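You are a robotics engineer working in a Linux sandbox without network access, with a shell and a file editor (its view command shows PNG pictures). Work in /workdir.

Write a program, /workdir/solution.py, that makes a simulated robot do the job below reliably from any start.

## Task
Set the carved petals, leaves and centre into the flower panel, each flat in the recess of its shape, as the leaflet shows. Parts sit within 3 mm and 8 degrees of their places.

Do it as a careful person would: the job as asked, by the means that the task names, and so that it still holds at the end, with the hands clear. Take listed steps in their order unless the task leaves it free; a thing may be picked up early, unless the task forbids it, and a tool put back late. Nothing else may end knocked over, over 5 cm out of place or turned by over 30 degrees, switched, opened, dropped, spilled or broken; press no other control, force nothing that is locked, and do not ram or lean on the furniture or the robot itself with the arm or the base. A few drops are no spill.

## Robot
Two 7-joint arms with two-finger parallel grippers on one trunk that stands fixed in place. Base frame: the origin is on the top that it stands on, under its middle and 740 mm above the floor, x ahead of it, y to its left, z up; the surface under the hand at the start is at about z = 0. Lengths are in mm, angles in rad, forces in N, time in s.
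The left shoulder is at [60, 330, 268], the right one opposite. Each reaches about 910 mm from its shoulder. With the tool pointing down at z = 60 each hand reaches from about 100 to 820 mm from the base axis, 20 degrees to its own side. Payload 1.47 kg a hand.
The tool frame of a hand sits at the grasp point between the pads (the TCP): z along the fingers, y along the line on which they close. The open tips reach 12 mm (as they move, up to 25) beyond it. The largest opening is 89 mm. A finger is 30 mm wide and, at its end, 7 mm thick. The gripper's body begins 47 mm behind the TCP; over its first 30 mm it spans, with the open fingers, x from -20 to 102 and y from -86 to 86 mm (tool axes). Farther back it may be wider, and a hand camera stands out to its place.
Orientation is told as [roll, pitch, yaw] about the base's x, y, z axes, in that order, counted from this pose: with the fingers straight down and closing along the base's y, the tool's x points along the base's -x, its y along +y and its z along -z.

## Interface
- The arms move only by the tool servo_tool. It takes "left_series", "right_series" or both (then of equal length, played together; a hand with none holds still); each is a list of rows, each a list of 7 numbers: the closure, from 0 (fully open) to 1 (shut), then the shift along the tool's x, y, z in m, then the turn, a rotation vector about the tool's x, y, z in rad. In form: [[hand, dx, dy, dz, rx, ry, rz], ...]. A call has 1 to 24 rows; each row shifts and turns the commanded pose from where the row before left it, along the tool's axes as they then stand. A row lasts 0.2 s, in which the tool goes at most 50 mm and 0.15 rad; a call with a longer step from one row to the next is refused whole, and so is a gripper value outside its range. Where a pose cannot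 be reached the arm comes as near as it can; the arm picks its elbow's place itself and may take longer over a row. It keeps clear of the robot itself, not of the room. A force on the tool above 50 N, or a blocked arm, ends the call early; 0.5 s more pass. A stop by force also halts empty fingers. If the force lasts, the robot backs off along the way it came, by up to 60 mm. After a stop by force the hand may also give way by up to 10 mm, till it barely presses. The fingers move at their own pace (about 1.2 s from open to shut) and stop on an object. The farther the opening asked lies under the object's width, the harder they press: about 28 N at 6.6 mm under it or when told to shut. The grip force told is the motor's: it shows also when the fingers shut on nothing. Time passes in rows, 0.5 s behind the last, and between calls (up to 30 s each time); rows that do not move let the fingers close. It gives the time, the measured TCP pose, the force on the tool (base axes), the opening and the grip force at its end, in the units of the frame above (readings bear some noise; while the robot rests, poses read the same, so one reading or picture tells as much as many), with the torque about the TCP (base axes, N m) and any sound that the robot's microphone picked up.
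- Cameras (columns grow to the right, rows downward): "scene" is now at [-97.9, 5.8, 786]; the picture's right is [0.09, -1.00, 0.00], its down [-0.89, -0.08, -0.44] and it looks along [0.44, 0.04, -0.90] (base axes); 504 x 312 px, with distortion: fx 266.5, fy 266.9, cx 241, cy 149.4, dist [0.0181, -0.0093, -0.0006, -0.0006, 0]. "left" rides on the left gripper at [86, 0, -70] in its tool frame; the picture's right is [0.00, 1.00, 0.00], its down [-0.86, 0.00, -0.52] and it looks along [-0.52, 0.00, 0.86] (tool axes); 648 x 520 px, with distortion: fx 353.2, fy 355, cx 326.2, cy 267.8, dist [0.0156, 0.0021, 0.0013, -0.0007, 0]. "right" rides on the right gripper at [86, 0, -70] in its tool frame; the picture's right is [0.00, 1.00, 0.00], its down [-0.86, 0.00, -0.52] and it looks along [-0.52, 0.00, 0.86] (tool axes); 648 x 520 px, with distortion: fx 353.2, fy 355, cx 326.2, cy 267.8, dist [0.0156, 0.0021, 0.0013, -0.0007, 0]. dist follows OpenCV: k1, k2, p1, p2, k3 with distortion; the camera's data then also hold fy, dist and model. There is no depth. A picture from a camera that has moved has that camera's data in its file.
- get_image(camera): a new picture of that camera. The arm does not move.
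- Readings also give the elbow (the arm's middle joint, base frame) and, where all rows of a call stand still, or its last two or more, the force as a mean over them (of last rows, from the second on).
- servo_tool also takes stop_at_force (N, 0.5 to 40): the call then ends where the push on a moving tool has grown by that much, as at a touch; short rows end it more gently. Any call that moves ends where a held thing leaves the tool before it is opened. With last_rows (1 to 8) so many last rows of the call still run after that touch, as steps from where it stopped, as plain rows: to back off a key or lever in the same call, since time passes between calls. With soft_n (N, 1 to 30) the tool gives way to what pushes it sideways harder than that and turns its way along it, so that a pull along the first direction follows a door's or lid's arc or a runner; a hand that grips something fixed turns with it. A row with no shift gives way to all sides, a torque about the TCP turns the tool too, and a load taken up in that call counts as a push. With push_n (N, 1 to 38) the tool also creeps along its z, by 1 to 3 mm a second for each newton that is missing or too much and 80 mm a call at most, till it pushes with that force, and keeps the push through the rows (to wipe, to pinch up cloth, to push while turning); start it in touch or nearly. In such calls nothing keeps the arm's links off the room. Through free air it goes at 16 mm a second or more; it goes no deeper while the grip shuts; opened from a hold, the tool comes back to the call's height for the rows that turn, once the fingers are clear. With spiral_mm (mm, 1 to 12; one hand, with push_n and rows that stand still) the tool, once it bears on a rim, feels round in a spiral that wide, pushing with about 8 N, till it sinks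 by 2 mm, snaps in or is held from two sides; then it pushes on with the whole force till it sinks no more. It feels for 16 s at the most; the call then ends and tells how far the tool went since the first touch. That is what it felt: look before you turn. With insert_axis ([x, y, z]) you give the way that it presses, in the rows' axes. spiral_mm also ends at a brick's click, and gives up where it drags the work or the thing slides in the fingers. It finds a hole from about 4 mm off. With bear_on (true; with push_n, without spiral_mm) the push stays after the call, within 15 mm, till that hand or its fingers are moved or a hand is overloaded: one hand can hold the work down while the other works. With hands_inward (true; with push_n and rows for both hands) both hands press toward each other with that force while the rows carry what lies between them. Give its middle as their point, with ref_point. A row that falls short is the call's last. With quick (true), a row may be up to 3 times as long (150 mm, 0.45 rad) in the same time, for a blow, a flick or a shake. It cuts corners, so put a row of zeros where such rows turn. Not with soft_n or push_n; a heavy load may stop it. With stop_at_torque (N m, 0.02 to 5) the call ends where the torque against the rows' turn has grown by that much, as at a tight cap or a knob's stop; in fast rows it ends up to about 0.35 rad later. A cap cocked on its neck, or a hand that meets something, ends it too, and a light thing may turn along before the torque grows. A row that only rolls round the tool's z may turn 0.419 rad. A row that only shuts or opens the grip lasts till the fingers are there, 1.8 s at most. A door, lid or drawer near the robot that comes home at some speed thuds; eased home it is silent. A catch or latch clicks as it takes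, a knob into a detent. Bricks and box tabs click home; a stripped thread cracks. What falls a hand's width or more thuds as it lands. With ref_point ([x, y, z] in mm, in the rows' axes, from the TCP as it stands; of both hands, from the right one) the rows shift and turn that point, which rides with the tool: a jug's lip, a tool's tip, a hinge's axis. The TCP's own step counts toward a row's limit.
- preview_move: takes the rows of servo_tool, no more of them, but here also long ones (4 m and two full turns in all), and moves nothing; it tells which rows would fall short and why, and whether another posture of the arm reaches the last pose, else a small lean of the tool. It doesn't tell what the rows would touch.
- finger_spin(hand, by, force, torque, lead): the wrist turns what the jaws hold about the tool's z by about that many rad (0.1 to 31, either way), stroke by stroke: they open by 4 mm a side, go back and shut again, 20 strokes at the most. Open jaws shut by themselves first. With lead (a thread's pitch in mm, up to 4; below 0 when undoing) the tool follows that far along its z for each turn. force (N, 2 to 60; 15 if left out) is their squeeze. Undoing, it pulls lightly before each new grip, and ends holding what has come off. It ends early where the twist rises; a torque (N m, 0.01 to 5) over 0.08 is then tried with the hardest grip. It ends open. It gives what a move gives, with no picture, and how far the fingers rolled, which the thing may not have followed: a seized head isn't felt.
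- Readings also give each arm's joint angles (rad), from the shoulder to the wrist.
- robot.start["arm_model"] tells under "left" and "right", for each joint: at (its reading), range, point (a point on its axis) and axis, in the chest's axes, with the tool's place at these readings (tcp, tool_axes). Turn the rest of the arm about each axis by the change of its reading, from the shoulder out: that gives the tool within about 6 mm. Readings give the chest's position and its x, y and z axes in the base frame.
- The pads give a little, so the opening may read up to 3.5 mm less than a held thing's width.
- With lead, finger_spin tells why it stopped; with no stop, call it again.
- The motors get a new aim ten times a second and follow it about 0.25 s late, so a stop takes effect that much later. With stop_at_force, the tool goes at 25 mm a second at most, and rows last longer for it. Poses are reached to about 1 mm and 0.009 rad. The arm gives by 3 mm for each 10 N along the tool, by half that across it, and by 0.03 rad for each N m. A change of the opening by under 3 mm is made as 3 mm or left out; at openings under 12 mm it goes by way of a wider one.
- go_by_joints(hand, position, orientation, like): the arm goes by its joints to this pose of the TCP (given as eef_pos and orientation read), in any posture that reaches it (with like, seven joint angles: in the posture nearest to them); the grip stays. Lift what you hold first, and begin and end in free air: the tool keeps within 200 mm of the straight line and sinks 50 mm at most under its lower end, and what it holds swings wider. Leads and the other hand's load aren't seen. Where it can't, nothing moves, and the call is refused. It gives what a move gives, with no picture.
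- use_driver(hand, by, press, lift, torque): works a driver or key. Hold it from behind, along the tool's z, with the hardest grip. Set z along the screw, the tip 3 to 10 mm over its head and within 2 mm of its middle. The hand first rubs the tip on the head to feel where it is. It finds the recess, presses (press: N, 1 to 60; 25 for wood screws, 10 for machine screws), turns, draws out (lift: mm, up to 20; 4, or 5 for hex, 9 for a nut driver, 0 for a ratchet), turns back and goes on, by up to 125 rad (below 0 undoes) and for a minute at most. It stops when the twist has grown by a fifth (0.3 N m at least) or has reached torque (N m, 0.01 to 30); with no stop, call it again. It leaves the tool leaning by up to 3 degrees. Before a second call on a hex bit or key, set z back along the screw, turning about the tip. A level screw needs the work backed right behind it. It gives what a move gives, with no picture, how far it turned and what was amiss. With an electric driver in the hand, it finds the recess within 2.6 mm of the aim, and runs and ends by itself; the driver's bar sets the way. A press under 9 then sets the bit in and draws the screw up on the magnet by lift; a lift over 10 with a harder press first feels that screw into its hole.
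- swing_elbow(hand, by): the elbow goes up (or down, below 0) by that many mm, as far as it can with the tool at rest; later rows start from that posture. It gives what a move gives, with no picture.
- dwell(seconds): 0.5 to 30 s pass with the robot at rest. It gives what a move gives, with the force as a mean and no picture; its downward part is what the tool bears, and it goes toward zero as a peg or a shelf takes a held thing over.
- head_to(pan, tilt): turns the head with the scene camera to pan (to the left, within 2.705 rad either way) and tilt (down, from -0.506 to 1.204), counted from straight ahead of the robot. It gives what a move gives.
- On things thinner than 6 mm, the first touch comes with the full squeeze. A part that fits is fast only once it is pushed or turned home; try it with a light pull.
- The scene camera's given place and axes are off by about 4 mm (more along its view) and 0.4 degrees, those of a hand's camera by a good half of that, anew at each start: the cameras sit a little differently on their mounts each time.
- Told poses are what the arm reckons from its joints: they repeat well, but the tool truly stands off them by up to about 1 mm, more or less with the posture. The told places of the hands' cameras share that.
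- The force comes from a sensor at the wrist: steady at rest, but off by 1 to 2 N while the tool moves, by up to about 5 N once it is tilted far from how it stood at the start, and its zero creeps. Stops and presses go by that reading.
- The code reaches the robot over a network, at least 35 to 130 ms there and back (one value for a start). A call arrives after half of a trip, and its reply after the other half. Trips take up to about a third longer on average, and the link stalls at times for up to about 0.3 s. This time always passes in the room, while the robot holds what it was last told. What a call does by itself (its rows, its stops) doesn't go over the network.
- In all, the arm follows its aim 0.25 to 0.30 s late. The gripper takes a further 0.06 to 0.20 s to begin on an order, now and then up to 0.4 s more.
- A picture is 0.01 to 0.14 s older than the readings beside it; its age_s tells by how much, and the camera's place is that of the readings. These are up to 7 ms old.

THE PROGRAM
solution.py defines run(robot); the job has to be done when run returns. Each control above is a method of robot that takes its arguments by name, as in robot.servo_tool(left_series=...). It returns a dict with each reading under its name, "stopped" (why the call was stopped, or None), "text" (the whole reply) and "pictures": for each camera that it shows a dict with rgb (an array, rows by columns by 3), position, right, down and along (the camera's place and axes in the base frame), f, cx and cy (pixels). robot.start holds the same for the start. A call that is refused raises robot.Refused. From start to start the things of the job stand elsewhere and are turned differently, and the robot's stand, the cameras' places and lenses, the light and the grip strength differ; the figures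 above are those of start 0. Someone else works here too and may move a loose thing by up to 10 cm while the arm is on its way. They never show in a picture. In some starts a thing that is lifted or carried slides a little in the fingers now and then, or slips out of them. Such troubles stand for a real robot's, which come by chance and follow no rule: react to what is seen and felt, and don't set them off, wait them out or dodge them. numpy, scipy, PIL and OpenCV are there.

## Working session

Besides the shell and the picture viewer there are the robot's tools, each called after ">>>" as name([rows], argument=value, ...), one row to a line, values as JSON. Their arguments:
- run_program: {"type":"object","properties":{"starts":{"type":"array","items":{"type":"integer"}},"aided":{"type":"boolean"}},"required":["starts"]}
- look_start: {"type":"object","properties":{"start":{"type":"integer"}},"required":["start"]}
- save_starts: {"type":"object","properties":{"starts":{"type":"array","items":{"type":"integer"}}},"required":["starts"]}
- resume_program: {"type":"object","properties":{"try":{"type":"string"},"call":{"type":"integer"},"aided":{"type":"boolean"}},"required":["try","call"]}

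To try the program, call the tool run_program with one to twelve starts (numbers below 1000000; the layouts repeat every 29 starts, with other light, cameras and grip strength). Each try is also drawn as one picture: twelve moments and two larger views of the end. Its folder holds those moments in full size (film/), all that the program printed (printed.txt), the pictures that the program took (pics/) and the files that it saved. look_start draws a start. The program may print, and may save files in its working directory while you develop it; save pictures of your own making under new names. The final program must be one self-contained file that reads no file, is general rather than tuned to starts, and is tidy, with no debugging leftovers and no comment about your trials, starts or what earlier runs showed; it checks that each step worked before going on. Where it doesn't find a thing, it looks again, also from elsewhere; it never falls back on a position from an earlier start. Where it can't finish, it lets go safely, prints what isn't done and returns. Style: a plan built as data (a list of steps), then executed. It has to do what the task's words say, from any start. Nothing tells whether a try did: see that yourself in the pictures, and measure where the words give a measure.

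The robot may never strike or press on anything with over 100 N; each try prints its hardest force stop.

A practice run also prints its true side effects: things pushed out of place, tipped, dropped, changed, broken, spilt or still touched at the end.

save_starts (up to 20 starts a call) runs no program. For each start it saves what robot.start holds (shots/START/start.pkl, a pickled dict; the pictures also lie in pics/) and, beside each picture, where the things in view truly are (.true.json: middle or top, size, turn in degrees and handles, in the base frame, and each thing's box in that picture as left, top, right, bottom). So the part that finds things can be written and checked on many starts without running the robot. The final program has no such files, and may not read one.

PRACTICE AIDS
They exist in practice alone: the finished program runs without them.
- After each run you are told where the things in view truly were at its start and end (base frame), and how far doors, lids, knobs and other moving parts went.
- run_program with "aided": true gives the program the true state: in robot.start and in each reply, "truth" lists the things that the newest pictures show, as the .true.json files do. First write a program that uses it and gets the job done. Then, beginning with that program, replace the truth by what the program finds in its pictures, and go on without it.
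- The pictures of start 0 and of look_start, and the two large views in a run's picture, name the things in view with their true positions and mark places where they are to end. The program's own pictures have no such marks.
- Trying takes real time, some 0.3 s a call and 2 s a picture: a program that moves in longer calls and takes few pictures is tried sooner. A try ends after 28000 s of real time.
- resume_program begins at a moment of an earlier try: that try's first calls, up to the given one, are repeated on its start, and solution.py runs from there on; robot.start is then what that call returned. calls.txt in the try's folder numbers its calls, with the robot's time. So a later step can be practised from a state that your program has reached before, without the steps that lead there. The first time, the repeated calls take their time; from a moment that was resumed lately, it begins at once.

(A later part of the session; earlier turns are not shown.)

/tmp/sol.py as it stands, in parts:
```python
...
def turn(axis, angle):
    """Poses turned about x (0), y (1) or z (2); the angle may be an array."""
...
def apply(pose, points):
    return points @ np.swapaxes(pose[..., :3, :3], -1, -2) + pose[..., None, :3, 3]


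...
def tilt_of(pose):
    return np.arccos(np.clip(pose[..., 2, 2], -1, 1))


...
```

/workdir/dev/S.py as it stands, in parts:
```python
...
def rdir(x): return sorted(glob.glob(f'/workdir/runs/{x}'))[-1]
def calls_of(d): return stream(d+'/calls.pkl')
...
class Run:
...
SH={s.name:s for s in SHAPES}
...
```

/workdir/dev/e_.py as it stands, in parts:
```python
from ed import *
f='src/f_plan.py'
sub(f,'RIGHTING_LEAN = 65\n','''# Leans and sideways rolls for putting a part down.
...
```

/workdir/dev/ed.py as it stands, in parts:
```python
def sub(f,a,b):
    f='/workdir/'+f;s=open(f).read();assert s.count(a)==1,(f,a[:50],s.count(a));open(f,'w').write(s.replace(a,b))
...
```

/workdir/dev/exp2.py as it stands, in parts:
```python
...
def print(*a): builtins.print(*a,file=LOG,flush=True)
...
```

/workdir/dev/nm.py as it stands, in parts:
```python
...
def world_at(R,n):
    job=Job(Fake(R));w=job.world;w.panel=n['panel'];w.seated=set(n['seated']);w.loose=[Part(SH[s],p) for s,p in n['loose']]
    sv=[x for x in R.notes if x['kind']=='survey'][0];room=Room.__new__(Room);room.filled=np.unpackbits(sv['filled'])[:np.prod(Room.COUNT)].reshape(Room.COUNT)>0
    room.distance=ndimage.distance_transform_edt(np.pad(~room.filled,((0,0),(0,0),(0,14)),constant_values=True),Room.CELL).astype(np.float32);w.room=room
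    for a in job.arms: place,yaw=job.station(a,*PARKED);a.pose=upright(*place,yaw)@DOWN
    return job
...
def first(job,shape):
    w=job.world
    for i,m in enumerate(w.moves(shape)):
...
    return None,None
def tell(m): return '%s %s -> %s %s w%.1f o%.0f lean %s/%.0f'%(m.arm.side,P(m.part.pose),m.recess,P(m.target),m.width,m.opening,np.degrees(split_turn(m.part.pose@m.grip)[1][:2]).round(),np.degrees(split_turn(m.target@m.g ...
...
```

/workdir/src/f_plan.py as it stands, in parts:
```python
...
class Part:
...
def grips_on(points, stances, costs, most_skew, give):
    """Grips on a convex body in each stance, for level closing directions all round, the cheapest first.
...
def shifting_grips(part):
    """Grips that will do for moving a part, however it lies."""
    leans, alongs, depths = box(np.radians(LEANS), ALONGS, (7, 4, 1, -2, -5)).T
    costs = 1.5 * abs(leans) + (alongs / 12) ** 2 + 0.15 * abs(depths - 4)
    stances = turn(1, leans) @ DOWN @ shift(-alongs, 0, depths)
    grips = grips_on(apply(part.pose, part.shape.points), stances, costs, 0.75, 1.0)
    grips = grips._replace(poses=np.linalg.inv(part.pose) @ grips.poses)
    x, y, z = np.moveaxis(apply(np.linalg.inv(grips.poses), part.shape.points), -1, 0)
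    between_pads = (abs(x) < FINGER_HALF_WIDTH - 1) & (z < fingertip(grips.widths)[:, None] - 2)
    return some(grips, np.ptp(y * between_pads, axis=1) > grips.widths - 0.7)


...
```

```bash
cd /workdir/dev; cat build.py hooks.py x.py drop.py sd.sh sn.sh ed.py; ls /workdir/runs | tail -12; df -h /workdir | tail -1
```

```text
import glob,sys
def source(): return ''.join(open(f).read() for f in sorted(glob.glob('/workdir/src/[a-y]_*.py')))
def recorded(): return source()+open('/workdir/dev/rec.py').read().replace('#HOOKS',open('/workdir/dev/hooks.py').read())
if __name__=='__main__':
    open('/workdir/solution.py','w').write(source() if 'final' in sys.argv else recorded())
_NOTES=[None];_ST={}
def _note(**k):
    if _NOTES[0] is None: _NOTES[0]=open('notes.pkl','wb')
    _pk.dump(dict(k,n=_R[0].n),_NOTES[0]);_NOTES[0].flush()
def _state(w): return dict(panel=w.panel,seated=set(w.seated),loose=[(p.shape.name,p.pose) for p in w.loose])
def _a(r,dt,job):
    w=job.world;_log('survey %.0fs panel'%dt,_p(w.panel),[sum(p.shape is s for p in w.loose) for s in SHAPES],len(job.views),[_d(difference(a.camera.told_mount,a.camera.mount)) for a in job.arms],'t',job.arms[0].reading['clock']);_note(kind='survey',filled=np.packbits(w.room.filled),**_state(w))
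_wrap(Job,'survey',_a)
def _a(m,dt,job,shape):
    if m is None: _log('   NO MOVE',shape.name,'(%.0fs)'%dt,[_p(p.pose) for p in job.world.loose if p.shape is shape]);_note(kind='nomove',shape=shape.name,**_state(job.world));return
    a=m.arm;y,l=split_turn(m.part.pose@m.grip);j=a.reading[a.side+'_joint angles']
    _log('#%d t%.0f MOVE %s %s %s -> %s w%.1f o%.0f lean %s/%.0f twist %.2f j3 %.2f (%.0fs)'%(_R[0].n,a.reading['clock'],a.side,shape.name,_p(m.part.pose),m.recess if m.recess is not None else _p(m.target),m.width,m.opening,np.degrees(l[:2]).round(),np.degrees(split_turn(m.target@m.grip)[1][1]),a.twist,j[2],dt))
_wrap(Job,'approach',_a)
_fp=fit_part
def fit_part(*a,**k):
    _ST['fit']=f=_fp(*a,**k);return f
_fpan=fit_panel
def fit_panel(*a):
    r=_fpan(*a);_log('   panel fit',len(a[0]),'%.2f'%r[1]);return r
_ft=fit_tumbled
def fit_tumbled(c,s,p):
    r=_ft(c,s,p);_log('   STRAY',len(c),p,_p(r[0]),'q %.2f'%r[1],_tr(s,r[0]).replace('tilt','true'));_note(kind='stray',shape=s.name,place=p,pose=r[0],q=r[1],count=len(c));return r
_wrap(Job,'confirm',lambda r,dt,job,m:_log('   seen' if r else '   NOT SEEN','a%.2f'%_ST['fit'].agreement,_tr(m.part.shape,m.part.pose)))
def _a(h,dt,m,held):
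    h=h[0];T=m.arm.pose;_log('   hold a%.2f'%_ST['fit'].agreement,_d(difference(T@held,T@h)),'w',m.arm.opening,_tr(m.part.shape,T@h));_note(kind='hold',shape=m.part.shape.name,prior=held,held=h,target=m.target)
_wrap(Job,'check_hold',_a)
def _a(r,dt,arm,*a,**k): _ST['felt']=arm.pose;_ST['end']=a[1] if len(a)>1 else None;_ST['spiral']='spiral_mm' in k
_wrap(Arm,'feel',_a);_wrap(Arm,'push_down',_a)
def _a(r,dt,job,m,held):
    if 'felt' not in _ST: return _log('   NOT IN')
    a=m.arm;_note(kind='in',ok=r,tool=_ST['felt'],held=held,target=m.target,shape=m.part.shape.name,side=a.side,recess=m.recess);_log('   in' if r else '   NOT IN','t%.0f'%a.reading['clock'],_d(difference(m.target,_ST['felt']@held)),'SPIRAL' if _ST['spiral'] else '');_ST['end']=None
_wrap(Job,'insert',_a)
def _a(r,dt,job,recess,arm):
    m=Move(arm,Part(RECESSES[recess].shape,0),0,0,0,job.world.seat(recess),recess)
    h=np.nan if _ST['end'] is None else _ST['felt'][2,3]-_ST['end'][2,3]-5
    if _R[0].start.get('truth'): m.arm.look()
    _log('   press' if r else '   UNSEATED','%s h %.1f'%(m.part.shape.name,h),_tr(m.part.shape,m.target));_note(kind='done',h=h,shape=m.part.shape.name,target=m.target,recess=m.recess,seated=set(job.world.seated),panel=job.world.panel)
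_wrap(Job,'press_home',_a)
_wrap(Job,'pick_up',lambda h,dt,job,m,*a:_note(kind='grasp',held=h,pose=m.part.pose,grip=m.grip,shape=m.part.shape.name))
_wrap(Job,'set_aside',lambda r,dt,job,m,h:_log('   SET ASIDE',_p(m.part.pose),'(%.0fs)'%dt))
_wrap(Job,'escapes',lambda r,dt,job,a:_log('   WITHDRAW',a.side,_p(a.pose)))
_wrap(Job,'carry',lambda r,dt,*a:r or _log('   NO CARRY'))
for _n in('deliver','park','carry_out','set_part','review','attempt'): _wrap(Job,_n,lambda *a:None)
_wrap(Job,'search',lambda r,dt,job,shape,pt=None:_log('   SEARCH done',pt,'(%.0fs)'%dt))
_wrap(Job,'clues',lambda r,dt,job,views,shape:_note(kind='clues',shape=shape.name,count=len(views),**_state(job.world)))
_wrap(Arm,'look',lambda v,dt,arm:_note(kind='look',side=arm.side,told=arm.camera.told_mount,mount=arm.camera.mount,cast=arm.camera.cast,opening=arm.opening))
PLAN=[(getattr(Job,s[0].__name__),*s[1:]) for s in PLAN]
# python x.py snippet.py : solution.py = source + recorder + snippet (defines _run(robot))
import sys,build
open('/workdir/solution.py','w').write(build.recorded()+'\n'+open(sys.argv[1]).read())
# survey, then for each kind: pick, tilt, drop somewhere, and let the program recover and set it
def _run(robot):
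    job=Job(robot);job.raise_hands();job.survey();w=job.world
    rng=np.random.default_rng(int(abs(robot.start['left_eef_pos'][0])*10)+SEED)
    carry=job.carry;todo=[]
    def bad_carry(move,held,target):
        if not todo or move.recess is None or target is not move.target: return carry(move,held,target)
        todo.pop();arm=move.arm;legs=next(job.carry_routes(move,arm.pose,held,target));path=np.concatenate(legs)
        k=int(len(path)*(rng.uniform(.75,1) if rng.random()<.5 else rng.uniform(0.05,.75)));arm.follow([path[:max(k,2)]],30)
        if rng.random()<TILT:
            T=raised(arm.pose@shift(z=20)@turn(1,-rng.uniform(.9,1.15)-0*split_turn(arm.pose)[1][1])@shift(z=-20),rng.uniform(15,40))
            if w.clearance(arm,line(arm.pose,T),move.width,w.solids(move.part))[2:].min()>2 and arm.would_reach([line(arm.pose,T)]): arm.go(T)
        _log('   DROP',_p(arm.pose@held));arm.set_opening(move.width+30)
        raise Trouble('dropped on purpose')
    job.carry=bad_carry
    try:
        for i,r in enumerate(RECESSES):
            if i in SKIP: continue
            todo[:]=[1] if i in DROPS else []
            job.set_part(r.shape)
        if not SKIP: job.review()
    except Trouble as t: job.give_up(t)
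    job.clear_hands()
SEED=0;TILT=.8;SKIP=();DROPS=(1,3,5,7,8,10,12,15,16,18)
python sm.py $1 400 | grep -v "dropped on purpose\|SEARCH done\|in attempt\|DROP\|MOVE.*-> [0-9]" | sed -E 's/truth-est//; s/ petal//; s/\[[ 0-9.-]*\] \(/(/; s/\.[0-9]([ )])/\1/g; s/ +/ /g; s/\[[^]]*\] yaw [^ ]* //' | cut -c1-${3:-120} | head -${2:-100}
python sm.py $1 ${2:-30} | grep -v "SEARCH done\|hold a0.[67]\|in attempt" | sed -E 's/truth-est//; s/ petal//; s/\.[0-9]([ )])/\1/g; s/ +/ /g; s/STRAY ([0-9]) \[[^]]*\]/STRAY \1/; s/\[[^]]*\] yaw [^ ]* true/true/; s/TROUBLE in //; s/^#[0-9]+ t[0-9]+ //' | cut -c1-110
def sub(f,a,b):
    f='/workdir/'+f;s=open(f).read();assert s.count(a)==1,(f,a[:50],s.count(a));open(f,'w').write(s.replace(a,b))
def between(f,a,b,new):
    f='/workdir/'+f;s=open(f).read();i=s.index(a);j=s.index(b,i) if b else len(s);open(f,'w').write(s[:i]+new+s[j:])
027_start69
027_start70
028_start61
028_start68
029_start61
030_start61
031_start71
031_start72
031_start73
031_start74
031_start75
031_start76
/dev/vda        252G   11G   71G  13% /
```

```bash
cd /workdir/dev; export OMP_NUM_THREADS=1 OPENBLAS_NUM_THREADS=1; python x.py drop.py && python -c "import ast;ast.parse(open('/workdir/solution.py').read())"; cat rec.py | head -70; cat sm.py
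```

```text
# ======== dev recorder
import pickle as _pk, time as _t, traceback as _tb, os as _os
np.set_printoptions(precision=2,suppress=True,linewidth=220)
_LOG=[None];_CALLS=[]
def _log(*a): print(*a,file=_LOG[0],flush=True)
def _p(T): return '(%.1f %.1f %.1f y%.1f t%.1f)'%(*T[:3,3],np.degrees(yaw_of(T)),np.degrees(tilt_of(T)))
def _d(d): return '[%.1f %.1f %.1f | %.1f %.1f %.1f]'%(*d[:3],*np.degrees(d[3:]))
class _Rec:
    def __init__(s,robot): s.r=robot;s.Refused=robot.Refused;s.start=robot.start;s.n=0;s.truth=None;s.f=open('calls.pkl','wb');s.dump('start',{},robot.start)
    def dump(s,name,k,r):
        r=dict(r)
        if r.get('pictures'): r['pictures']={c:dict(p,rgb=cv2.imencode('.png',p['rgb'])[1]) for c,p in r['pictures'].items() if c!='scene'}
        _pk.dump((name,k,r),s.f);s.f.flush()
    def __getattr__(s,name):
        def f(**k):
            s.n+=1
            try: r=getattr(s.r,name)(**k)
            except Exception as e: _log('  #%d REFUSED'%s.n,name,e);raise
            s.dump(name,k,r)
            if name=='get_image': s.truth=r.get('truth')
            elif name=='preview_move':
                if 'short' in r['text']: _log('  #%d PREVIEW'%s.n,r['text'][:230].replace('\n',' '))
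            else:
                extra=[l for l in r['text'].split('\n') if ':' not in l[:28] and 'joints allow' not in l and not l.startswith('stopped')]
                st=r['stopped'] or ''
                if 'as much as was asked' in st or 'it sank' in st: st=''
                if st or extra: _log('  #%d t%.0f'%(s.n,r['clock']),st[:200],extra)
            return r
        return f
def _wrap(cls,name,after):
    f=getattr(cls,name);st=isinstance(cls.__dict__[name],staticmethod)
    def g(*a,**k):
        t=_t.time()
        try: r=f(*a,**k)
        except Trouble as e: _log('  #%d TROUBLE in'%_R[0].n,name,e);raise
        after(r,_t.time()-t,*a,**k);return r
    g.__name__=name;setattr(cls,name,staticmethod(g) if st else g)
_R=[None];_NM={'round petal':'round petal','long petal':'long petal','short petal':'short petal','leaf':'carved leaf','centre':'flower centre'}
def _tr(shape,pose):
    L=[t for t in _R[0].truth or [] if t['name']==_NM[shape.name]]
    if not L: return ''
    c=apply(pose,shape.middle)[0];t=min(L,key=lambda t:np.linalg.norm(c-t['centre']))
    return 'truth-est %s yaw %.1f tilt %s'%((t['centre']-c).round(1),np.degrees(wrap(np.radians(t['yaw'])-yaw_of(pose))),t['tilt'])
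#HOOKS
_run=run
def run(robot):
    _LOG[0]=open('log.txt','w');_R[0]=_Rec(robot)
    try: _run(_R[0])
    except Exception: _log(_tb.format_exc()[-900:]);print('CRASH',_tb.format_exc()[-200:])
# anomalies of runs: python sm.py 019 [lines]
import sys,glob,re
for d in sorted(glob.glob(f'/workdir/runs/{sys.argv[1]}*')):
    L=open(d+'/log.txt').read().split('\n');out=[];last=None
    for l in L:
        if 'MOVE' in l: last=l
        t=re.search(r'tilt (\d+)',l);e=re.search(r'truth-est \[([^\]]*)\]',l);a=re.search(r' a(0\.\d+)',l)
        big=e and max(abs(float(x)) for x in e.group(1).split())>2.8 and 'leaf' not in (last or '') and 'centre' not in (last or '')
        if re.search('TROUBLE in (?!set_part|carry_out|deliver)|ASIDE|WITHDRAW|NO CARRY|SEARCH|NOT IN|NO MOVE|Error|heard|STRAY|DROP|UNSEAT|REFUSED|h nan',l) or (t and int(t.group(1))>3) or big or ('survey' in l and '[8, 4, 4, 2, 1] 18' not in l) or (a and float(a.group(1))<.7):
            if last and last is not l: out.append(last[:last.find(' twist')])
            last=None;out.append(l[:170])
    T=re.findall(r' t(\d+) ',' '.join(L))
    print('==',d[14:],'in',sum(l.startswith('   press') for l in L),'spirals',sum('SPIRAL' in l for l in L),'previews',sum('PREVIEW' in l for l in L),'moves',sum(' MOVE' in l for l in L),'t',T[-1] if T else '')
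    if out: print('\n'.join(out[:int(sys.argv[2]) if len(sys.argv)>2 else 14]))
```

>>> run_program(starts=[71,72,73,76], aided=true)

```text
start 71: the program ran to its end; ended at 2915 s after 1733 calls; force stops 0; side effects: fp heart1 on the floor; picture: runs/032_start71/film.png
truly, at the start (base frame, mm): round petal middle [196.0, -155.0, 10.0], turned 138.0 degrees; round petal middle [439.0, -154.0, 10.0], turned -134.0 degrees; round petal middle [548.0, -352.0, 10.0], turned -156.0 degrees; round petal middle [359.0, -297.0, 10.0], turned -9.0 degrees; round petal middle [454.0, -318.0, 10.0], turned -34.0 degrees; round petal middle [435.0, -217.0, 10.0], turned 85.0 degrees; round petal middle [191.0, -223.0, 10.0], turned 86.0 degrees; round petal middle [491.0, -392.0, 10.0], turned -35.0 degrees; long petal middle [298.0, 372.0, 8.0], turned 81.0 degrees; long petal middle [244.0, 241.0, 8.0], turned 150.0 degrees; long petal middle [202.0, 109.0, 8.0], turned -50.0 degrees; long petal middle [556.0, 311.0, 8.0], turned 19.0 degrees; short petal middle [450.0, 248.0, 8.0], turned -76.0 degrees; short petal middle [480.0, 155.0, 8.0], turned 36.0 degrees; short petal middle [432.0, 324.0, 8.0], turned 70.0 degrees; short petal middle [316.0, 273.0, 8.0], turned 85.0 degrees
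truly, at the end (base frame, mm): round petal middle [312.0, -19.0, 22.0], turned 113.0 degrees; round petal middle [311.0, -81.0, 22.0], turned -114.0 degrees; round petal middle [293.0, -37.0, 22.0], turned 156.0 degrees; round petal middle [293.0, -62.0, 22.0], turned -159.0 degrees; round petal middle [336.0, -81.0, 22.0], turned -67.0 degrees; round petal middle [355.0, -62.0, 22.0], turned -23.0 degrees; round petal middle [354.0, -37.0, 22.0], turned 22.0 degrees; round petal middle [337.0, -19.0, 22.0], turned 67.0 degrees; long petal middle [374.0, -99.0, 20.0], turned -44.0 degrees; long petal middle [374.0, 0.0, 20.0], turned 45.0 degrees; long petal middle [274.0, 0.0, 20.0], turned 135.0 degrees; long petal middle [274.0, -100.0, 20.0], turned -135.0 degrees; short petal middle [324.0, -114.0, 20.0], turned -90.0 degrees; short petal middle [260.0, -50.0, 20.0], turned -179.0 degrees; short petal middle [388.0, -49.0, 20.0], turned 0.0 degrees; short petal middle [324.0, 14.0, 20.0], turned 90.0 degrees
Not done: no centre is to be seen within reach. Still to be set: 1 x centre

start 72: the program ran to its end; ended at 2783 s after 1675 calls; force stops 0; side effects: none; picture: runs/032_start72/film.png
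truly, at the start (base frame, mm): round petal middle [343.0, -271.0, 10.0], turned 9.0 degrees; round petal middle [500.0, -167.0, 10.0], turned -117.0 degrees; round petal middle [211.0, 51.0, 10.0], turned -76.0 degrees; round petal middle [354.0, -344.0, 10.0], turned 97.0 degrees; round petal middle [510.0, -336.0, 10.0], turned -58.0 degrees; round petal middle [415.0, -367.0, 10.0], turned 106.0 degrees; round petal middle [267.0, -319.0, 10.0], turned 142.0 degrees; round petal middle [551.0, -256.0, 10.0], turned 115.0 degrees; long petal middle [188.0, 234.0, 8.0], turned 85.0 degrees; long petal middle [362.0, 271.0, 8.0], turned -31.0 degrees; long petal middle [542.0, 359.0, 8.0], turned 137.0 degrees; long petal middle [355.0, 357.0, 8.0], turned -101.0 degrees; short petal middle [500.0, 271.0, 8.0], turned 111.0 degrees; short petal middle [437.0, 199.0, 8.0], turned -126.0 degrees; short petal middle [268.0, 250.0, 8.0], turned 141.0 degrees; short petal middle [386.0, 468.0, 8.0], turned -87.0 degrees
truly, at the end (base frame, mm): round petal middle [354.0, -12.0, 22.0], turned -24.0 degrees; round petal middle [354.0, 13.0, 22.0], turned 23.0 degrees; round petal middle [312.0, 31.0, 22.0], turned 114.0 degrees; round petal middle [293.0, -13.0, 22.0], turned -156.0 degrees; round petal middle [337.0, -31.0, 22.0], turned -67.0 degrees; round petal middle [294.0, 13.0, 22.0], turned 155.0 degrees; round petal middle [311.0, -30.0, 22.0], turned -114.0 degrees; round petal middle [337.0, 31.0, 22.0], turned 67.0 degrees; long petal middle [374.0, 50.0, 20.0], turned 45.0 degrees; long petal middle [274.0, -50.0, 20.0], turned -135.0 degrees; long petal middle [273.0, 51.0, 20.0], turned 135.0 degrees; long petal middle [399.0, 240.0, 15.0], turned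 98.0 degrees; short petal middle [500.0, 271.0, 8.0], turned 111.0 degrees; short petal middle [137.0, 13.0, 8.0], turned -67.0 degrees; short petal middle [268.0, 250.0, 8.0], turned 141.0 degrees; short petal middle [386.0, 468.0, 8.0], turned -87.0 degrees
Not done: a long petal would not go into its recess. Still to be set: 1 x long petal, 4 x short petal, 2 x leaf, 1 x centre

start 73: the program ran to its end; ended at 2670 s after 1530 calls; force stops 0; side effects: none; picture: runs/032_start73/film.png
truly, at the start (base frame, mm): round petal middle [397.0, -442.0, 10.0], turned 26.0 degrees; round petal middle [346.0, -437.0, 10.0], turned 67.0 degrees; round petal middle [238.0, -378.0, 10.0], turned 22.0 degrees; round petal middle [498.0, -69.0, 10.0], turned 58.0 degrees; round petal middle [333.0, -374.0, 10.0], turned 132.0 degrees; round petal middle [534.0, -406.0, 10.0], turned 137.0 degrees; round petal middle [455.0, -429.0, 10.0], turned -15.0 degrees; round petal middle [182.0, -443.0, 10.0], turned -108.0 degrees; long petal middle [154.0, 100.0, 8.0], turned 169.0 degrees; long petal middle [438.0, 205.0, 8.0], turned -107.0 degrees; long petal middle [206.0, -69.0, 8.0], turned -132.0 degrees; long petal middle [133.0, 201.0, 8.0], turned 56.0 degrees; short petal middle [336.0, 318.0, 8.0], turned -10.0 degrees; short petal middle [172.0, 16.0, 8.0], turned 76.0 degrees; short petal middle [290.0, 133.0, 8.0], turned -1.0 degrees; short petal middle [439.0, 95.0, 8.0], turned 61.0 degrees
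truly, at the end (base frame, mm): round petal middle [311.0, -119.0, 22.0], turned 111.0 degrees; round petal middle [337.0, -120.0, 22.0], turned 67.0 degrees; round petal middle [311.0, -181.0, 22.0], turned -116.0 degrees; round petal middle [337.0, -181.0, 22.0], turned -66.0 degrees; round petal middle [293.0, -137.0, 22.0], turned 156.0 degrees; round petal middle [293.0, -163.0, 22.0], turned -156.0 degrees; round petal middle [355.0, -137.0, 22.0], turned 20.0 degrees; round petal middle [355.0, -163.0, 22.0], turned -27.0 degrees; long petal middle [274.0, -100.0, 20.0], turned 135.0 degrees; long petal middle [274.0, -200.0, 20.0], turned -136.0 degrees; long petal middle [374.0, -100.0, 20.0], turned 45.0 degrees; long petal middle [375.0, -201.0, 20.0], turned -45.0 degrees; short petal middle [260.0, -150.0, 20.0], turned 180.0 degrees; short petal middle [324.0, -86.0, 20.0], turned 89.0 degrees; short petal middle [324.0, -215.0, 20.0], turned -90.0 degrees; short petal middle [389.0, -150.0, 20.0], turned 0.0 degrees

start 76: the program ran to its end; ended at 2340 s after 1334 calls; force stops 0; side effects: none; picture: runs/032_start76/film.png
truly, at the start (base frame, mm): round petal middle [245.0, -442.0, 10.0], turned -159.0 degrees; round petal middle [481.0, -477.0, 10.0], turned -135.0 degrees; round petal middle [152.0, -175.0, 10.0], turned -11.0 degrees; round petal middle [430.0, -490.0, 10.0], turned 163.0 degrees; round petal middle [599.0, -424.0, 10.0], turned 31.0 degrees; round petal middle [276.0, -390.0, 10.0], turned 26.0 degrees; round petal middle [527.0, -413.0, 10.0], turned 88.0 degrees; round petal middle [490.0, -136.0, 10.0], turned 120.0 degrees; long petal middle [373.0, 332.0, 8.0], turned -86.0 degrees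; long petal middle [644.0, 116.0, 8.0], turned -57.0 degrees; long petal middle [309.0, 173.0, 8.0], turned -97.0 degrees; long petal middle [456.0, 27.0, 8.0], turned -67.0 degrees; short petal middle [384.0, 236.0, 8.0], turned -52.0 degrees; short petal middle [403.0, 106.0, 8.0], turned 13.0 degrees; carved leaf middle [185.0, -24.0, 8.0], turned -44.0 degrees; carved leaf middle [501.0, -323.0, 8.0], turned 94.0 degrees
truly, at the end (base frame, mm): round petal middle [337.0, -181.0, 22.0], turned -65.0 degrees; round petal middle [294.0, -138.0, 22.0], turned 159.0 degrees; round petal middle [311.0, -181.0, 22.0], turned -110.0 degrees; round petal middle [293.0, -163.0, 22.0], turned -159.0 degrees; round petal middle [337.0, -119.0, 22.0], turned 65.0 degrees; round petal middle [354.0, -163.0, 22.0], turned -22.0 degrees; round petal middle [311.0, -119.0, 22.0], turned 111.0 degrees; round petal middle [354.0, -137.0, 22.0], turned 25.0 degrees; long petal middle [374.0, -200.0, 20.0], turned -45.0 degrees; long petal middle [374.0, -99.0, 20.0], turned 44.0 degrees; long petal middle [261.0, -149.0, 30.0], turned -122.0 degrees; long petal middle [274.0, -200.0, 20.0], turned -134.0 degrees; short petal middle [383.0, 236.0, 8.0], turned -52.0 degrees; short petal middle [403.0, 106.0, 8.0], turned 13.0 degrees; short petal middle [216.0, 180.0, 8.0], turned 174.0 degrees; carved leaf middle [185.0, -24.0, 8.0], turned -44.0 degrees
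Not done: there is no way to take a long petal. Still to be set: 1 x long petal, 4 x short petal, 2 x leaf, 1 x centre
```

```bash
cd /workdir/dev; bash sd.sh 032_start71 400 130 | tail -28; bash sd.sh 032_start72 400 130 | tail -50; bash sd.sh 032_start76 400 130 | tail -30
```

```text
#954 t1593 MOVE right short (323 110 17 y84 t4) -> (344 243 1 y84 t4) w33 o51 lean [-0. -0.]/0
 STRAY 3 (344 242 -1 y84 t3) q 0.76 true 0
 hold a0.59 [-0 -0 -0 | -0 0 0.6] w 31 tilt 0
 STRAY 3 (396 65 17 y121 t1) q 0.90 true 0
#1087 t1789 MOVE left short (396 65 17 y121 t1) -> (357 241 0 y151 t1) w32 o50 lean [-0. 0.]/-0
 STRAY 3 (357 241 0 y152 t1) q 0.91 true 0
 STRAY 3 (165 59 0 y-176 t1) q 0.91 true 0
 STRAY 2 (128 599 26 y45 t137) q 0.40 
 #1351 TROUBLE in search no centre is to be seen within reach
 NO MOVE centre (0s) []
 STRAY 3 (573 109 46 y-156 t54) q 0.43 
 STRAY 3 (278 -689 22 y146 t102) q 0.56 
 #1441 TROUBLE in search no centre is to be seen within reach
 NO MOVE centre (0s) []
 STRAY 3 (304 -520 28 y65 t62) q 0.41 
 STRAY 3 (532 -9 44 y-141 t113) q 0.38 
 STRAY 3 (375 -523 40 y63 t62) q 0.39 
 #1539 TROUBLE in search no centre is to be seen within reach
 NO MOVE centre (0s) []
 STRAY 3 (298 -583 17 y-73 t45) q 0.35 
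 STRAY 3 (564 -33 50 y-0 t156) q 0.43 
 STRAY 2 (394 -560 22 y44 t30) q 0.43 
 STRAY 3 (188 572 9 y138 t60) q 0.26 
 #1644 TROUBLE in search no centre is to be seen within reach
 NO MOVE centre (0s) []
 STRAY 3 (569 30 29 y82 t119) q 0.37 
 STRAY 2 (125 601 13 y137 t64) q 0.43 
 #1730 TROUBLE in search no centre is to be seen within reach
 STRAY 3 (342 173 19 y-86 t0) q 0.93 true 0
#856 t1418 MOVE left long (342 173 19 y-86 t0) -> (135 10 0 y-86 t0) w32 o50 lean [-0. -0.]/-0
 STRAY 3 (134 10 1 y-86 t2) q 0.90 true 0
 STRAY 3 (412 229 15 y100 t91) q 0.84 true 90
#1013 t1664 MOVE left long (412 229 15 y100 t91) -> (374 321 15 y100 t91) w0 o0 lean [-0. 0.]/0
 STRAY 3 (412 229 15 y100 t91) q 0.88 true 90
#1041 t1710 MOVE left long (412 229 15 y100 t91) -> (374 322 15 y100 t91) w0 o0 lean [-0. -0.]/-0
 STRAY 3 (411 231 15 y100 t91) q 0.86 true 90
#1071 t1762 MOVE left long (411 231 15 y100 t91) -> (385 296 15 y100 t91) w0 o0 lean [0. 0.]/0
 STRAY 3 (411 232 15 y100 t91) q 0.89 true 90
#1099 t1809 MOVE left long (411 232 15 y100 t91) -> (384 297 15 y100 t91) w0 o0 lean [-0. 0.]/0
 STRAY 3 (411 232 15 y100 t91) q 0.86 true 90
#1126 t1856 MOVE left long (411 232 15 y100 t91) -> (384 297 15 y100 t91) w0 o0 lean [-0. -0.]/-0
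 STRAY 3 (410 233 15 y100 t91) q 0.86 true 90
#1156 t1906 MOVE left long (410 233 15 y100 t91) -> (384 298 15 y100 t91) w0 o0 lean [0. 0.]/0
 STRAY 3 (410 233 15 y99 t91) q 0.89 true 90
#1184 t1954 MOVE left long (410 233 15 y99 t91) -> (384 298 15 y99 t91) w0 o0 lean [ 0. -0.]/-0
 STRAY 3 (410 234 15 y99 t91) q 0.90 true 90
#1214 t2006 MOVE left long (410 234 15 y99 t91) -> (383 299 15 y99 t91) w0 o0 lean [-0. -0.]/-0
 STRAY 3 (409 235 15 y99 t91) q 0.89 true 90
#1242 t2053 MOVE left long (409 235 15 y99 t91) -> (383 300 15 y99 t91) w0 o0 lean [ 0. -0.]/-0
 STRAY 3 (409 236 15 y99 t91) q 0.90 true 90
#1270 t2099 MOVE left long (409 236 15 y99 t91) -> (382 301 15 y99 t91) w0 o0 lean [-0. -0.]/-0
 STRAY 3 (407 239 15 y98 t91) q 0.90 true 90
#1300 t2151 MOVE left long (407 239 15 y98 t91) -> (381 303 15 y98 t91) w0 o0 lean [-0. 0.]/0
 STRAY 3 (407 240 15 y98 t90) q 0.89 true 90
#1329 t2202 MOVE left long (407 240 15 y98 t90) -> (380 305 15 y98 t90) w0 o0 lean [ 0. 10.]/10
 STRAY 3 (407 240 15 y97 t91) q 0.90 true 90
#1359 t2250 MOVE left long (407 240 15 y97 t91) -> (380 305 15 y97 t91) w0 o0 lean [ 0. -28.]/-28
 STRAY 3 (407 240 15 y97 t91) q 0.88 true 90
#1388 t2300 MOVE left long (407 240 15 y97 t91) -> (380 305 15 y97 t91) w0 o0 lean [ 0. -28.]/-28
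 STRAY 3 (407 240 15 y97 t91) q 0.88 true 90
#1418 t2349 MOVE left long (407 240 15 y97 t91) -> (380 305 15 y97 t91) w0 o0 lean [ -0. -10.]/-10
 STRAY 3 (407 240 15 y97 t91) q 0.82 true 90
#1447 t2399 MOVE left long (407 240 15 y97 t91) -> (380 305 15 y97 t91) w0 o0 lean [ 0. 10.]/10
 STRAY 3 (407 240 15 y97 t91) q 0.86 true 90
#1477 t2448 MOVE left long (407 240 15 y97 t91) -> (380 305 15 y97 t91) w0 o0 lean [-0. -0.]/-0
 STRAY 3 (407 241 15 y97 t91) q 0.90 true 90
#1504 t2493 MOVE left long (407 241 15 y97 t91) -> (380 305 15 y97 t91) w0 o0 lean [ -0. -10.]/-10
 STRAY 3 (407 241 15 y97 t91) q 0.89 true 90
#1531 t2536 MOVE left long (407 241 15 y97 t91) -> (380 305 15 y97 t91) w0 o0 lean [-0. 30.]/30
 STRAY 3 (407 241 15 y97 t91) q 0.91 true 90
#1559 t2585 MOVE left long (407 241 15 y97 t91) -> (380 306 15 y97 t91) w0 o0 lean [ 0. 10.]/10
 STRAY 3 (407 241 15 y97 t91) q 0.88 true 90
#1589 t2635 MOVE left long (407 241 15 y97 t91) -> (380 305 15 y97 t91) w0 o0 lean [ 0. -28.]/-28
 STRAY 3 (407 241 15 y97 t91) q 0.90 true 90
#1617 t2684 MOVE left long (407 241 15 y97 t91) -> (380 306 15 y97 t91) w0 o0 lean [ -0. -28.]/-28
 STRAY 3 (407 241 15 y97 t91) q 0.89 true 90
#1647 t2735 MOVE left long (407 241 15 y97 t91) -> (380 306 15 y97 t91) w0 o0 lean [ -0. -10.]/-10
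 STRAY 3 (407 241 15 y97 t91) q 0.89 true 90
#640 t1129 MOVE right round (481 157 11 y57 t89) -> (455 -439 9 y176 t44) w23 o41 lean [-0. 10.]/-35
 STRAY 3 (462 -447 0 y153 t0) q 0.94 true 0
 STRAY 3 (276 -143 26 y-116 t44) q 0.90 true 46
 #733 REFUSED go_by_joints it found no way there; nothing moved
 #768 TROUBLE in pick_up a part slipped out of the right hand
 STRAY 3 (453 27 -0 y-69 t0) q 0.86 true 0
 STRAY 3 (258 -202 18 y138 t1) q 0.96 true 0
#858 t1508 MOVE left long (258 -202 18 y138 t1) -> (311 121 0 y153 t1) w32 o50 lean [ 0. -0.]/-0
 STRAY 3 (306 122 -0 y155 t0) q 0.95 true 0
#916 t1601 MOVE right long (276 -143 26 y-116 t44) -> (459 -406 9 y122 t38) w33 o41 lean [-0. -0.]/-10
 #919 TROUBLE in pick_up the fingers do not hold the long as they should
 STRAY 3 (257 -141 32 y-122 t93) q 0.76 true 87
#948 t1658 MOVE left long (257 -141 32 y-122 t93) -> (157 -141 32 y-122 t93) w0 o0 lean [0. 0.]/0
 STRAY 3 (257 -142 32 y-122 t93) q 0.76 true 86
#983 t1718 MOVE left long (257 -142 32 y-122 t93) -> (157 -142 32 y-122 t93) w0 o0 lean [-0. -0.]/-0
 STRAY 3 (270 -149 29 y-121 t84) q 0.74 true 85
 NO MOVE long (4s) ['(270 -149 29 y-121 t84)']
 STRAY 3 (257 -142 33 y-123 t93) q 0.78 true 85
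#1068 t1866 MOVE left long (257 -142 33 y-123 t93) -> (157 -142 33 y-123 t93) w0 o0 lean [-0. 0.]/0
 STRAY 3 (271 -149 29 y-121 t84) q 0.71 true 85
 NO MOVE long (4s) ['(271 -149 29 y-121 t84)']
 STRAY 3 (270 -150 30 y-121 t85) q 0.78 true 85
 NO MOVE long (0s) ['(270 -150 30 y-121 t85)']
 STRAY 3 (270 -150 30 y-121 t84) q 0.74 true 85
 NO MOVE long (0s) ['(270 -150 30 y-121 t84)']
 STRAY 3 (257 -143 32 y-122 t94) q 0.75 true 85
#1254 t2202 MOVE left long (257 -143 32 y-122 t94) -> (157 -143 32 y-122 t94) w0 o0 lean [-0. 0.]/0
 STRAY 3 (268 -153 29 y-121 t90) q 0.74 true 89
 NO MOVE long (0s) ['(268 -153 29 y-121 t90)']
 STRAY 3 (268 -153 30 y-121 t91) q 0.76 true 89
```

```bash
cd /workdir/dev; cat S.py st3.py nm.py; sed -n 1012,1024p ../runs/032_start72/calls.txt | cut -c1-200; grep -n "#101[3-9]\|#102" ../runs/032_start72/log.txt | cut -c1-250
```

```text
import sys,pickle,glob,time;sys.path.insert(0,'/workdir/dev')
import build
import os
open(f'/tmp/sol{os.getpid()}.tmp','w').write(build.source());os.replace(f'/tmp/sol{os.getpid()}.tmp','/tmp/sol.py');sys.dont_write_bytecode=True;sys.path.insert(0,'/tmp')
from sol import *
import sol
from cam import save,mont
np.set_printoptions(precision=2,suppress=True,linewidth=200)
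def tool_of(r,h):
    T=shift(*r[h+'_eef_pos']);T[:3,:3]=Rotation.from_euler('xyz',r[h+'_orientation']).as_matrix()@np.diag([-1.,1,-1]);return T
def old_views(files,cams=None):
    cams=cams if cams is not None else {};V=[]
    for f in files:
        d=pickle.load(open(f,'rb'));r=d['reading']
        h=min(('left','right'),key=lambda h:np.linalg.norm(np.array(r[h+'_eef_pos'])-d['position']))
        if h not in cams:
            a=.545;cams[h]=Camera(rigid([[0,1,0],[-np.cos(a),0,-np.sin(a)],[-np.sin(a),0,np.cos(a)]],[86,0,-70]))
        v=View(d,cams[h],r[h+'_gripper_width']);v.d=d;v.h=h;V.append(v)
    return V
def survey(s):
    import data
    V=old_views([f'{data.sdir(s)}/p{i:03d}.pkl' for i in range(1,9)])
    for h in('left','right'): measure_cast([v for v in V if v.h==h])
    return V
def draw(v,items,scale=1,gain=1.):
    im=cv2.resize(np.clip(v.rgb*gain,0,255).astype(np.uint8),None,fx=scale,fy=scale,interpolation=cv2.INTER_CUBIC)
    for shape,pose,*col in items:
        u=(v.project(apply(pose,shape.points))+.5)*scale-.5
        cv2.polylines(im,[cv2.convexHull((u*16).astype(np.int32))],True,col[0] if col else (0,255,255),1,cv2.LINE_AA,4)
    return im
NAME={'round petal':ROUND,'long petal':LONG,'short petal':SHORT,'carved leaf':LEAF,'flower centre':CENTRE}
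def stream(f):
    out=[]
    with open(f,'rb') as h:
        while True:
            try: out.append(pickle.load(h))
            except (EOFError,pickle.UnpicklingError): return out
def rdir(x): return sorted(glob.glob(f'/workdir/runs/{x}'))[-1]
def calls_of(d): return stream(d+'/calls.pkl')
def unpack(r):
    r=dict(r)
    if r.get('pictures'): r['pictures']={c:dict(p,rgb=cv2.imdecode(p['rgb'],1)) for c,p in r['pictures'].items()}
    return r
class Run:
    def __init__(s,x):
        s.dir=rdir(x);s.calls=calls_of(s.dir);s.notes=stream(s.dir+'/notes.pkl');s.looks={n['n']:n for n in s.notes if n['kind']=='look'}
    def view(s,n,last=True):
        l=s.looks[n];m=[x for x in s.looks.values() if x['side']==l['side']][-1] if last else l
        c=Camera(l['told']);c.mount,c.cast=m['mount'],m['cast'];r=unpack(s.calls[n][2]);v=View(r['pictures'][l['side']],c,l['opening']);v.truth=r.get('truth');return v
class Replay:
    Refused=KeyError
    def __init__(s,d): s.calls=calls_of(d);s.start=unpack(s.calls[0][2]);s.n=0
    def __getattr__(s,name):
        def f(**k):
            s.n+=1
            if s.n>=len(s.calls): raise StopIteration
            assert s.calls[s.n][0]==name,(s.n,name,s.calls[s.n][0]);return unpack(s.calls[s.n][2])
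        return f
SH={s.name:s for s in SHAPES}
def crop(v,items,point,mm=45,size=300,gain=1.):
    u=v.project(point);r=max(int(mm*353/np.linalg.norm(v.eye-point)),8)
    return cv2.resize(cv2.getRectSubPix(draw(v,items,3,gain),(6*r,6*r),tuple(u*3+1)),(size,size),interpolation=cv2.INTER_AREA)
from st import *
# refit the recorded strays that lie near set parts
ims=[]
for pat in sys.argv[2:]:
  last=None
  for i,(run,n,sh,C,t) in enumerate(cases(pat)):
    R_=Run(run) if last is None or last[0]!=run else last[1];last=(run,R_);panel=[x for x in R_.notes if x['kind']=='survey'][0]['panel']
    if np.linalg.norm(n['place'][:2]-panel[:2,3])>150: continue
    P_,_=likely_places(C);d=np.linalg.norm(P_-n['place'],axis=1)
    if d.min(initial=99)>40: print(run[3:],i,'no place');continue
    pose,q=fit_tumbled(C,sh,P_[d.argmin()]);c=apply(pose,sh.middle)[0];tl=np.degrees(tilt_of(pose))
    bad=q<.7 or t is not None and (np.linalg.norm(c-t['centre'])>2.5 or abs(tl-t['tilt'])>8)
    print(run[9:],i,sh.name[:5],'z%.0f tilt %.0f q %.2f was %.2f'%(c[2],tl,q,n['q']),((t['centre']-c).round(0),t['tilt']) if t else '','BAD' if bad else '',flush=True)
    if (bad or n['q']<.6) and len(ims)<36: ims+=show(C,sh,pose,160,max(35,sh.points[:,0].max()*1.5))
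if ims: save(sys.argv[1],mont(ims,6))
# replan from a recorded state: python nm.py run kind index
from S import *
class Fake:
    def __init__(s,R): s.start=unpack(R.calls[0][2])
def world_at(R,n):
    job=Job(Fake(R));w=job.world;w.panel=n['panel'];w.seated=set(n['seated']);w.loose=[Part(SH[s],p) for s,p in n['loose']]
    sv=[x for x in R.notes if x['kind']=='survey'][0];room=Room.__new__(Room);room.filled=np.unpackbits(sv['filled'])[:np.prod(Room.COUNT)].reshape(Room.COUNT)>0
    room.distance=ndimage.distance_transform_edt(np.pad(~room.filled,((0,0),(0,0),(0,14)),constant_values=True),Room.CELL).astype(np.float32);w.room=room
    for a in job.arms: place,yaw=job.station(a,*PARKED);a.pose=upright(*place,yaw)@DOWN
    return job
def P(T): return '(%.0f %.0f %.0f y%.0f t%.0f)'%(*T[:3,3],np.degrees(yaw_of(T)),np.degrees(tilt_of(T)))
def first(job,shape):
    w=job.world
    for i,m in enumerate(w.moves(shape)):
        g=m.part.pose@m.grip;c=next(job.carry_routes(m,backed(g,LIFT),np.linalg.inv(m.grip),m.target),None)
        if c and next(w.routes(m.arm,m.arm.pose,backed(g,HOVER),m.opening,w.solids()),None): return i,m
    return None,None
def tell(m): return '%s %s -> %s %s w%.1f o%.0f lean %s/%.0f'%(m.arm.side,P(m.part.pose),m.recess,P(m.target),m.width,m.opening,np.degrees(split_turn(m.part.pose@m.grip)[1][:2]).round(),np.degrees(split_turn(m.target@m.grip)[1][1]))
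if __name__=='__main__':
  for run in sys.argv[1:]:
    R=Run(run);n=[n for n in R.notes if n['kind']=='nomove'][0];job=world_at(R,n);t=time.time();i,m=first(job,SH[n['shape']])
    print(run,i,m and tell(m),'%.1fs'%(time.time()-t))
1012 1660.7 s preview_move
1013 1663.6 s servo_tool
1014 1664.9 s servo_tool
1015 1665.7 s servo_tool
1016 1666.5 s servo_tool
1017 1668.5 s servo_tool
1018 1673.3 s servo_tool
1019 1674.5 s servo_tool
1020 1674.6 s preview_move
1021 1676.3 s servo_tool
1022 1676.3 s get_image
1023 1676.5 s preview_move
1024 1680.1 s servo_tool
187:#1013 t1664 MOVE left long petal (412.5 229.3 15.8 y100.8 t91.3) -> (374.3 321.7 15.8 y100.8 t91.3) w0.0 o0 lean [-0.  0.]/0 twist -1.90 j3 0.73 (4s)
```

```bash
cd /workdir/dev; export OMP_NUM_THREADS=1 OPENBLAS_NUM_THREADS=1; cat > t1.py <<'E'
from S import *
C=calls_of(rdir('032_start72'))
for n in range(1015,1020):
    nm,k,r=C[n];print(n,{a:(len(b) if a.endswith('series') else b) for a,b in k.items()},r['left_eef_pos'],r['left_force'],r['stopped'])
E
python t1.py
```

```text
1015 {'left_series': 1} [410.0, 219.9, 82.0] [0.1, 1.2, -0.2] None
1016 {'left_series': 1} [409.6, 219.1, 69.9] [0.2, 1.0, -0.1] None
1017 {'left_series': 6, 'stop_at_force': 4} [409.3, 219.3, 57.4] [0.0, 1.0, 0.6] stopped in row 6 (left hand): the force on the tool changed by as much as was asked; the commanded pose now lies on the row's line, as far along as the tool got
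1018 {'left_series': 21, 'push_n': 3, 'insert_axis': [-0.0, -0.0019999986666669333, 0.9999980000006665], 'stop_at_force': 15} [371.0, 312.9, 37.6] [0.1, 1.0, 0.0] None
1019 {'left_series': 3} [371.8, 312.2, 67.6] [0.1, 1.3, -0.3] None
```

```bash
cd /workdir/runs; grep -c "w0.0 o0" */log.txt | grep -v ":0"; for d in $(grep -l "w0.0 o0" */log.txt | grep -v 032); do echo == $d; grep -A6 "w0.0 o0" $d | grep "MOVE\|STRAY" | sed -E 's/ petal//; s/\.[0-9]([ )])/\1/g; s/ twist.*//; s/truth.*//' | cut -c1-120 | head -8; done
```

```text
025_start58/log.txt:2
028_start61/log.txt:5
028_start68/log.txt:5
030_start61/log.txt:5
031_start74/log.txt:1
031_start75/log.txt:2
031_start76/log.txt:1
032_start72/log.txt:23
032_start76/log.txt:4
== 025_start58/log.txt
#380 t697 MOVE left long (451 -320 14 y38 t89) -> (451 -220 14 y38 t89) w0 o0 lean [-0. 20.]/20
   STRAY 3 [ 448. -332.   20.] (451 -320 14 y39 t89) q 0.89 
#412 t762 MOVE left long (451 -320 14 y39 t89) -> (451 -220 14 y39 t89) w0 o0 lean [-0. 20.]/20
   STRAY 3 [ 448. -332.   20.] (451 -320 14 y40 t89) q 0.92 
#442 t818 MOVE right long (451 -320 14 y40 t89) -> (359 327 6 y112 t17) w57 o75 lean [ -0. -10.]/65
   STRAY 3 [360. 324.  20.] (358 328 0 y102 t0) q 0.94 
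#475 t879 MOVE left long (358 328 0 y102 t0) -> 8 w32 o50 lean [0. 0.]/0
== 028_start61/log.txt
#62 t127 MOVE left round (447 -43 0 y11 t0) -> (464 -85 0 y11 t0) w0 o0 lean [  0. -10.]/-10
   STRAY 3 [456. -68.  10.] (453 -58 11 y20 t91) q 0.91 
#97 t191 MOVE left long (297 262 0 y120 t0) -> (339 244 0 y120 t0) w0 o0 lean [0. 0.]/0
   STRAY 3 [300. 264.  10.] (300 260 0 y120 t1) q 0.95 
#125 t232 MOVE left short (158 246 0 y-155 t0) -> (190 215 0 y-155 t0) w0 o0 lean [  0. -35.]/-35
#167 t289 MOVE left leaf (456 115 0 y-128 t0) -> (474 74 0 y-128 t0) w0 o0 lean [ -0. -28.]/-28
   STRAY 3 [480. 100.  20.] (472 89 0 y-130 t0) q 0.89 
#206 t368 MOVE left centre (351 156 0 y0 t0) -> (378 221 0 y0 t0) w0 o0 lean [0. 0.]/0
== 028_start68/log.txt
#61 t125 MOVE left round (425 -13 0 y26 t0) -> (425 -58 0 y26 t0) w0 o0 lean [0. 0.]/0
   STRAY 3 [424. -24.  10.] (424 -25 -0 y30 t4) q 0.81 
#96 t190 MOVE left long (429 234 0 y-67 t0) -> (387 251 0 y-67 t0) w0 o0 lean [0. 0.]/0
   STRAY 3 [380. 212.  20.] (382 208 0 y-68 t0) q 0.87 
#127 t234 MOVE left short (84 49 0 y126 t0) -> (116 17 0 y126 t0) w0 o0 lean [  0. -10.]/-10
   STRAY 3 [88. 48. 10.] (88 48 -0 y127 t1) q 0.91 
#161 t283 MOVE left leaf (420 125 0 y-106 t0) -> (437 167 0 y-106 t0) w0 o0 lean [0. 0.]/0
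   STRAY 3 [432. 152.  20.] (429 141 0 y-108 t0) q 0.92 
== 030_start61/log.txt
#86 t182 MOVE left round (447 -42 0 y12 t0) -> (464 -84 0 y12 t0) w0 o0 lean [  0. -10.]/-10
   STRAY 3 [436. -40.  40.] (445 -39 30 y-26 t109) q 0.23 
   STRAY 3 [ 548. -164.   40.] (546 -182 44 y152 t24) q 0.22 
   STRAY 3 [464.  12.  10.] (463 11 0 y16 t0) q 0.90 
#179 t347 MOVE left long (297 262 0 y120 t0) -> (339 244 0 y120 t0) w0 o0 lean [0. 0.]/0
   STRAY 3 [304. 256.  20.] (299 260 0 y120 t1) q 0.96 
#206 t388 MOVE left short (169 90 0 y44 t0) -> (137 58 0 y44 t0) w0 o0 lean [0. 0.]/0
   STRAY 3 [156.  76.  10.] (159 79 -0 y45 t0) q 0.95 
== 031_start74/log.txt
#786 t1264 MOVE left long (224 43 15 y-79 t91) -> (153 -27 15 y-79 t91) w0 o0 lean [-0. -0.]/-0
   STRAY 3 [216.  48.  20.] (224 44 15 y-79 t90) q 0.75 
#817 t1319 MOVE right long (224 44 15 y-79 t90) -> (437 -463 6 y-5 t18) w57 o75 lean [  0. -10.]/65
   STRAY 3 [ 432. -464.   10.] (440 -467 0 y-5 t1) q 0.95 
#850 t1379 MOVE right long (440 -467 0 y-5 t0) -> 10 w33 o51 lean [0. 0.]/0
== 031_start75/log.txt
#822 t1354 MOVE left long (333 56 0 y159 t0) -> (350 98 0 y159 t0) w0 o0 lean [0. 0.]/0
   STRAY 3 [344.  68.  20.] (338 70 0 y160 t1) q 0.90 
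#849 t1398 MOVE left long (338 70 0 y160 t0) -> 10 w32 o39 lean [0. 0.]/0
#1231 t2017 MOVE right leaf (363 -466 16 y171 t89) -> (395 -434 16 y171 t89) w0 o0 lean [-0. -0.]/-0
   STRAY 3 [ 384. -444.   20.] (372 -442 0 y172 t1) q 0.91 
#1258 t2060 MOVE right leaf (372 -442 0 y172 t0) -> 17 w36 o54 lean [0. 0.]/0
== 031_start76/log.txt
#1328 t2205 MOVE right leaf (502 -321 0 y96 t0) -> (464 -413 0 y96 t0) w0 o0 lean [ -0. -28.]/-28
   STRAY 3 [ 492. -352.   20.] (494 -341 0 y94 t1) q 0.91 
#1359 t2271 MOVE right leaf (494 -341 0 y94 t0) -> 17 w36 o54 lean [ 0. 55.]/55
```

```bash
cd /workdir/dev; export OMP_NUM_THREADS=1 OPENBLAS_NUM_THREADS=1; python - <<'E'
from ed import *
sub('src/f_plan.py','''    grips = grips_on(apply(part.pose, part.shape.points), stances, costs, 0.75, 1.0)
    grips = grips._replace(poses=np.linalg.inv(part.pose) @ grips.poses)
''','''    # One of the closing directions has to meet the foot and the top squarely.
    pose = turn(2, -np.arctan2(part.pose[1, 2], part.pose[0, 2])) @ part.pose
    grips = grips_on(apply(pose, part.shape.points), stances, costs, 0.75, 1.0)
    grips = grips._replace(poses=np.linalg.inv(pose) @ grips.poses)
''')
E
cat > t2.py <<'E'
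from nm import *
for run,lo in (('032_start72',900),('032_start76',900),('031_start74',700),('025_start58',300)):
    R=Run(run);seen=[]
    for n in R.notes:
        if n['kind']=='stray' and n['n']>lo and np.degrees(tilt_of(n['pose']))>70 and n['q']>.6 and n['shape']=='long petal':
            st=[x for x in R.notes if x['kind']=='clues' and x['n']<=n['n']][-1]
            if any(np.abs(n['pose']-p)[:3,3].max()<3 for p in seen): continue
            seen.append(n['pose'])
            job=world_at(R,st);job.world.loose.append(Part(SH[n['shape']],n['pose']));t=time.time();i,m=first(job,SH[n['shape']])
            print(run,n['n'],i,m and tell(m),'%.1fs'%(time.time()-t))
E
python t2.py
```

```text
032_start72 965 0 right (413 229 16 y101 t91) -> None (143 16 11 y68 t51) w16.8 o35 lean [-0.  0.]/0 0.4s
032_start72 1097 0 right (412 233 15 y100 t91) -> None (337 -288 12 y38 t51) w16.9 o35 lean [ 0. -0.]/0 0.4s
032_start72 1268 0 right (409 237 16 y99 t91) -> None (337 -288 11 y38 t51) w16.7 o35 lean [0. 0.]/-0 0.4s
032_start72 1326 0 right (408 241 16 y98 t91) -> None (337 -288 11 y38 t51) w16.6 o35 lean [-0.  0.]/0 0.4s
032_start76 942 0 left (258 -142 33 y-123 t93) -> None (158 -142 33 y-123 t93) w0.0 o0 lean [0. 0.]/0 0.1s
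032_start76 1013 None None 0.2s
032_start76 1284 0 right (268 -153 30 y-121 t90) -> None (458 -408 11 y140 t50) w16.3 o34 lean [ 0. -0.]/0 0.3s
031_start74 814 0 left (225 44 15 y-79 t90) -> None (349 -443 12 y-5 t50) w16.4 o34 lean [0. 0.]/0 0.4s
025_start58 344 0 left (320 297 16 y-155 t177) -> None (457 -311 29 y165 t95) w32.7 o51 lean [  0. -20.]/65 1.2s
025_start58 377 0 right (451 -321 14 y39 t89) -> None (352 331 11 y113 t49) w16.5 o34 lean [0. 0.]/0 0.3s
```

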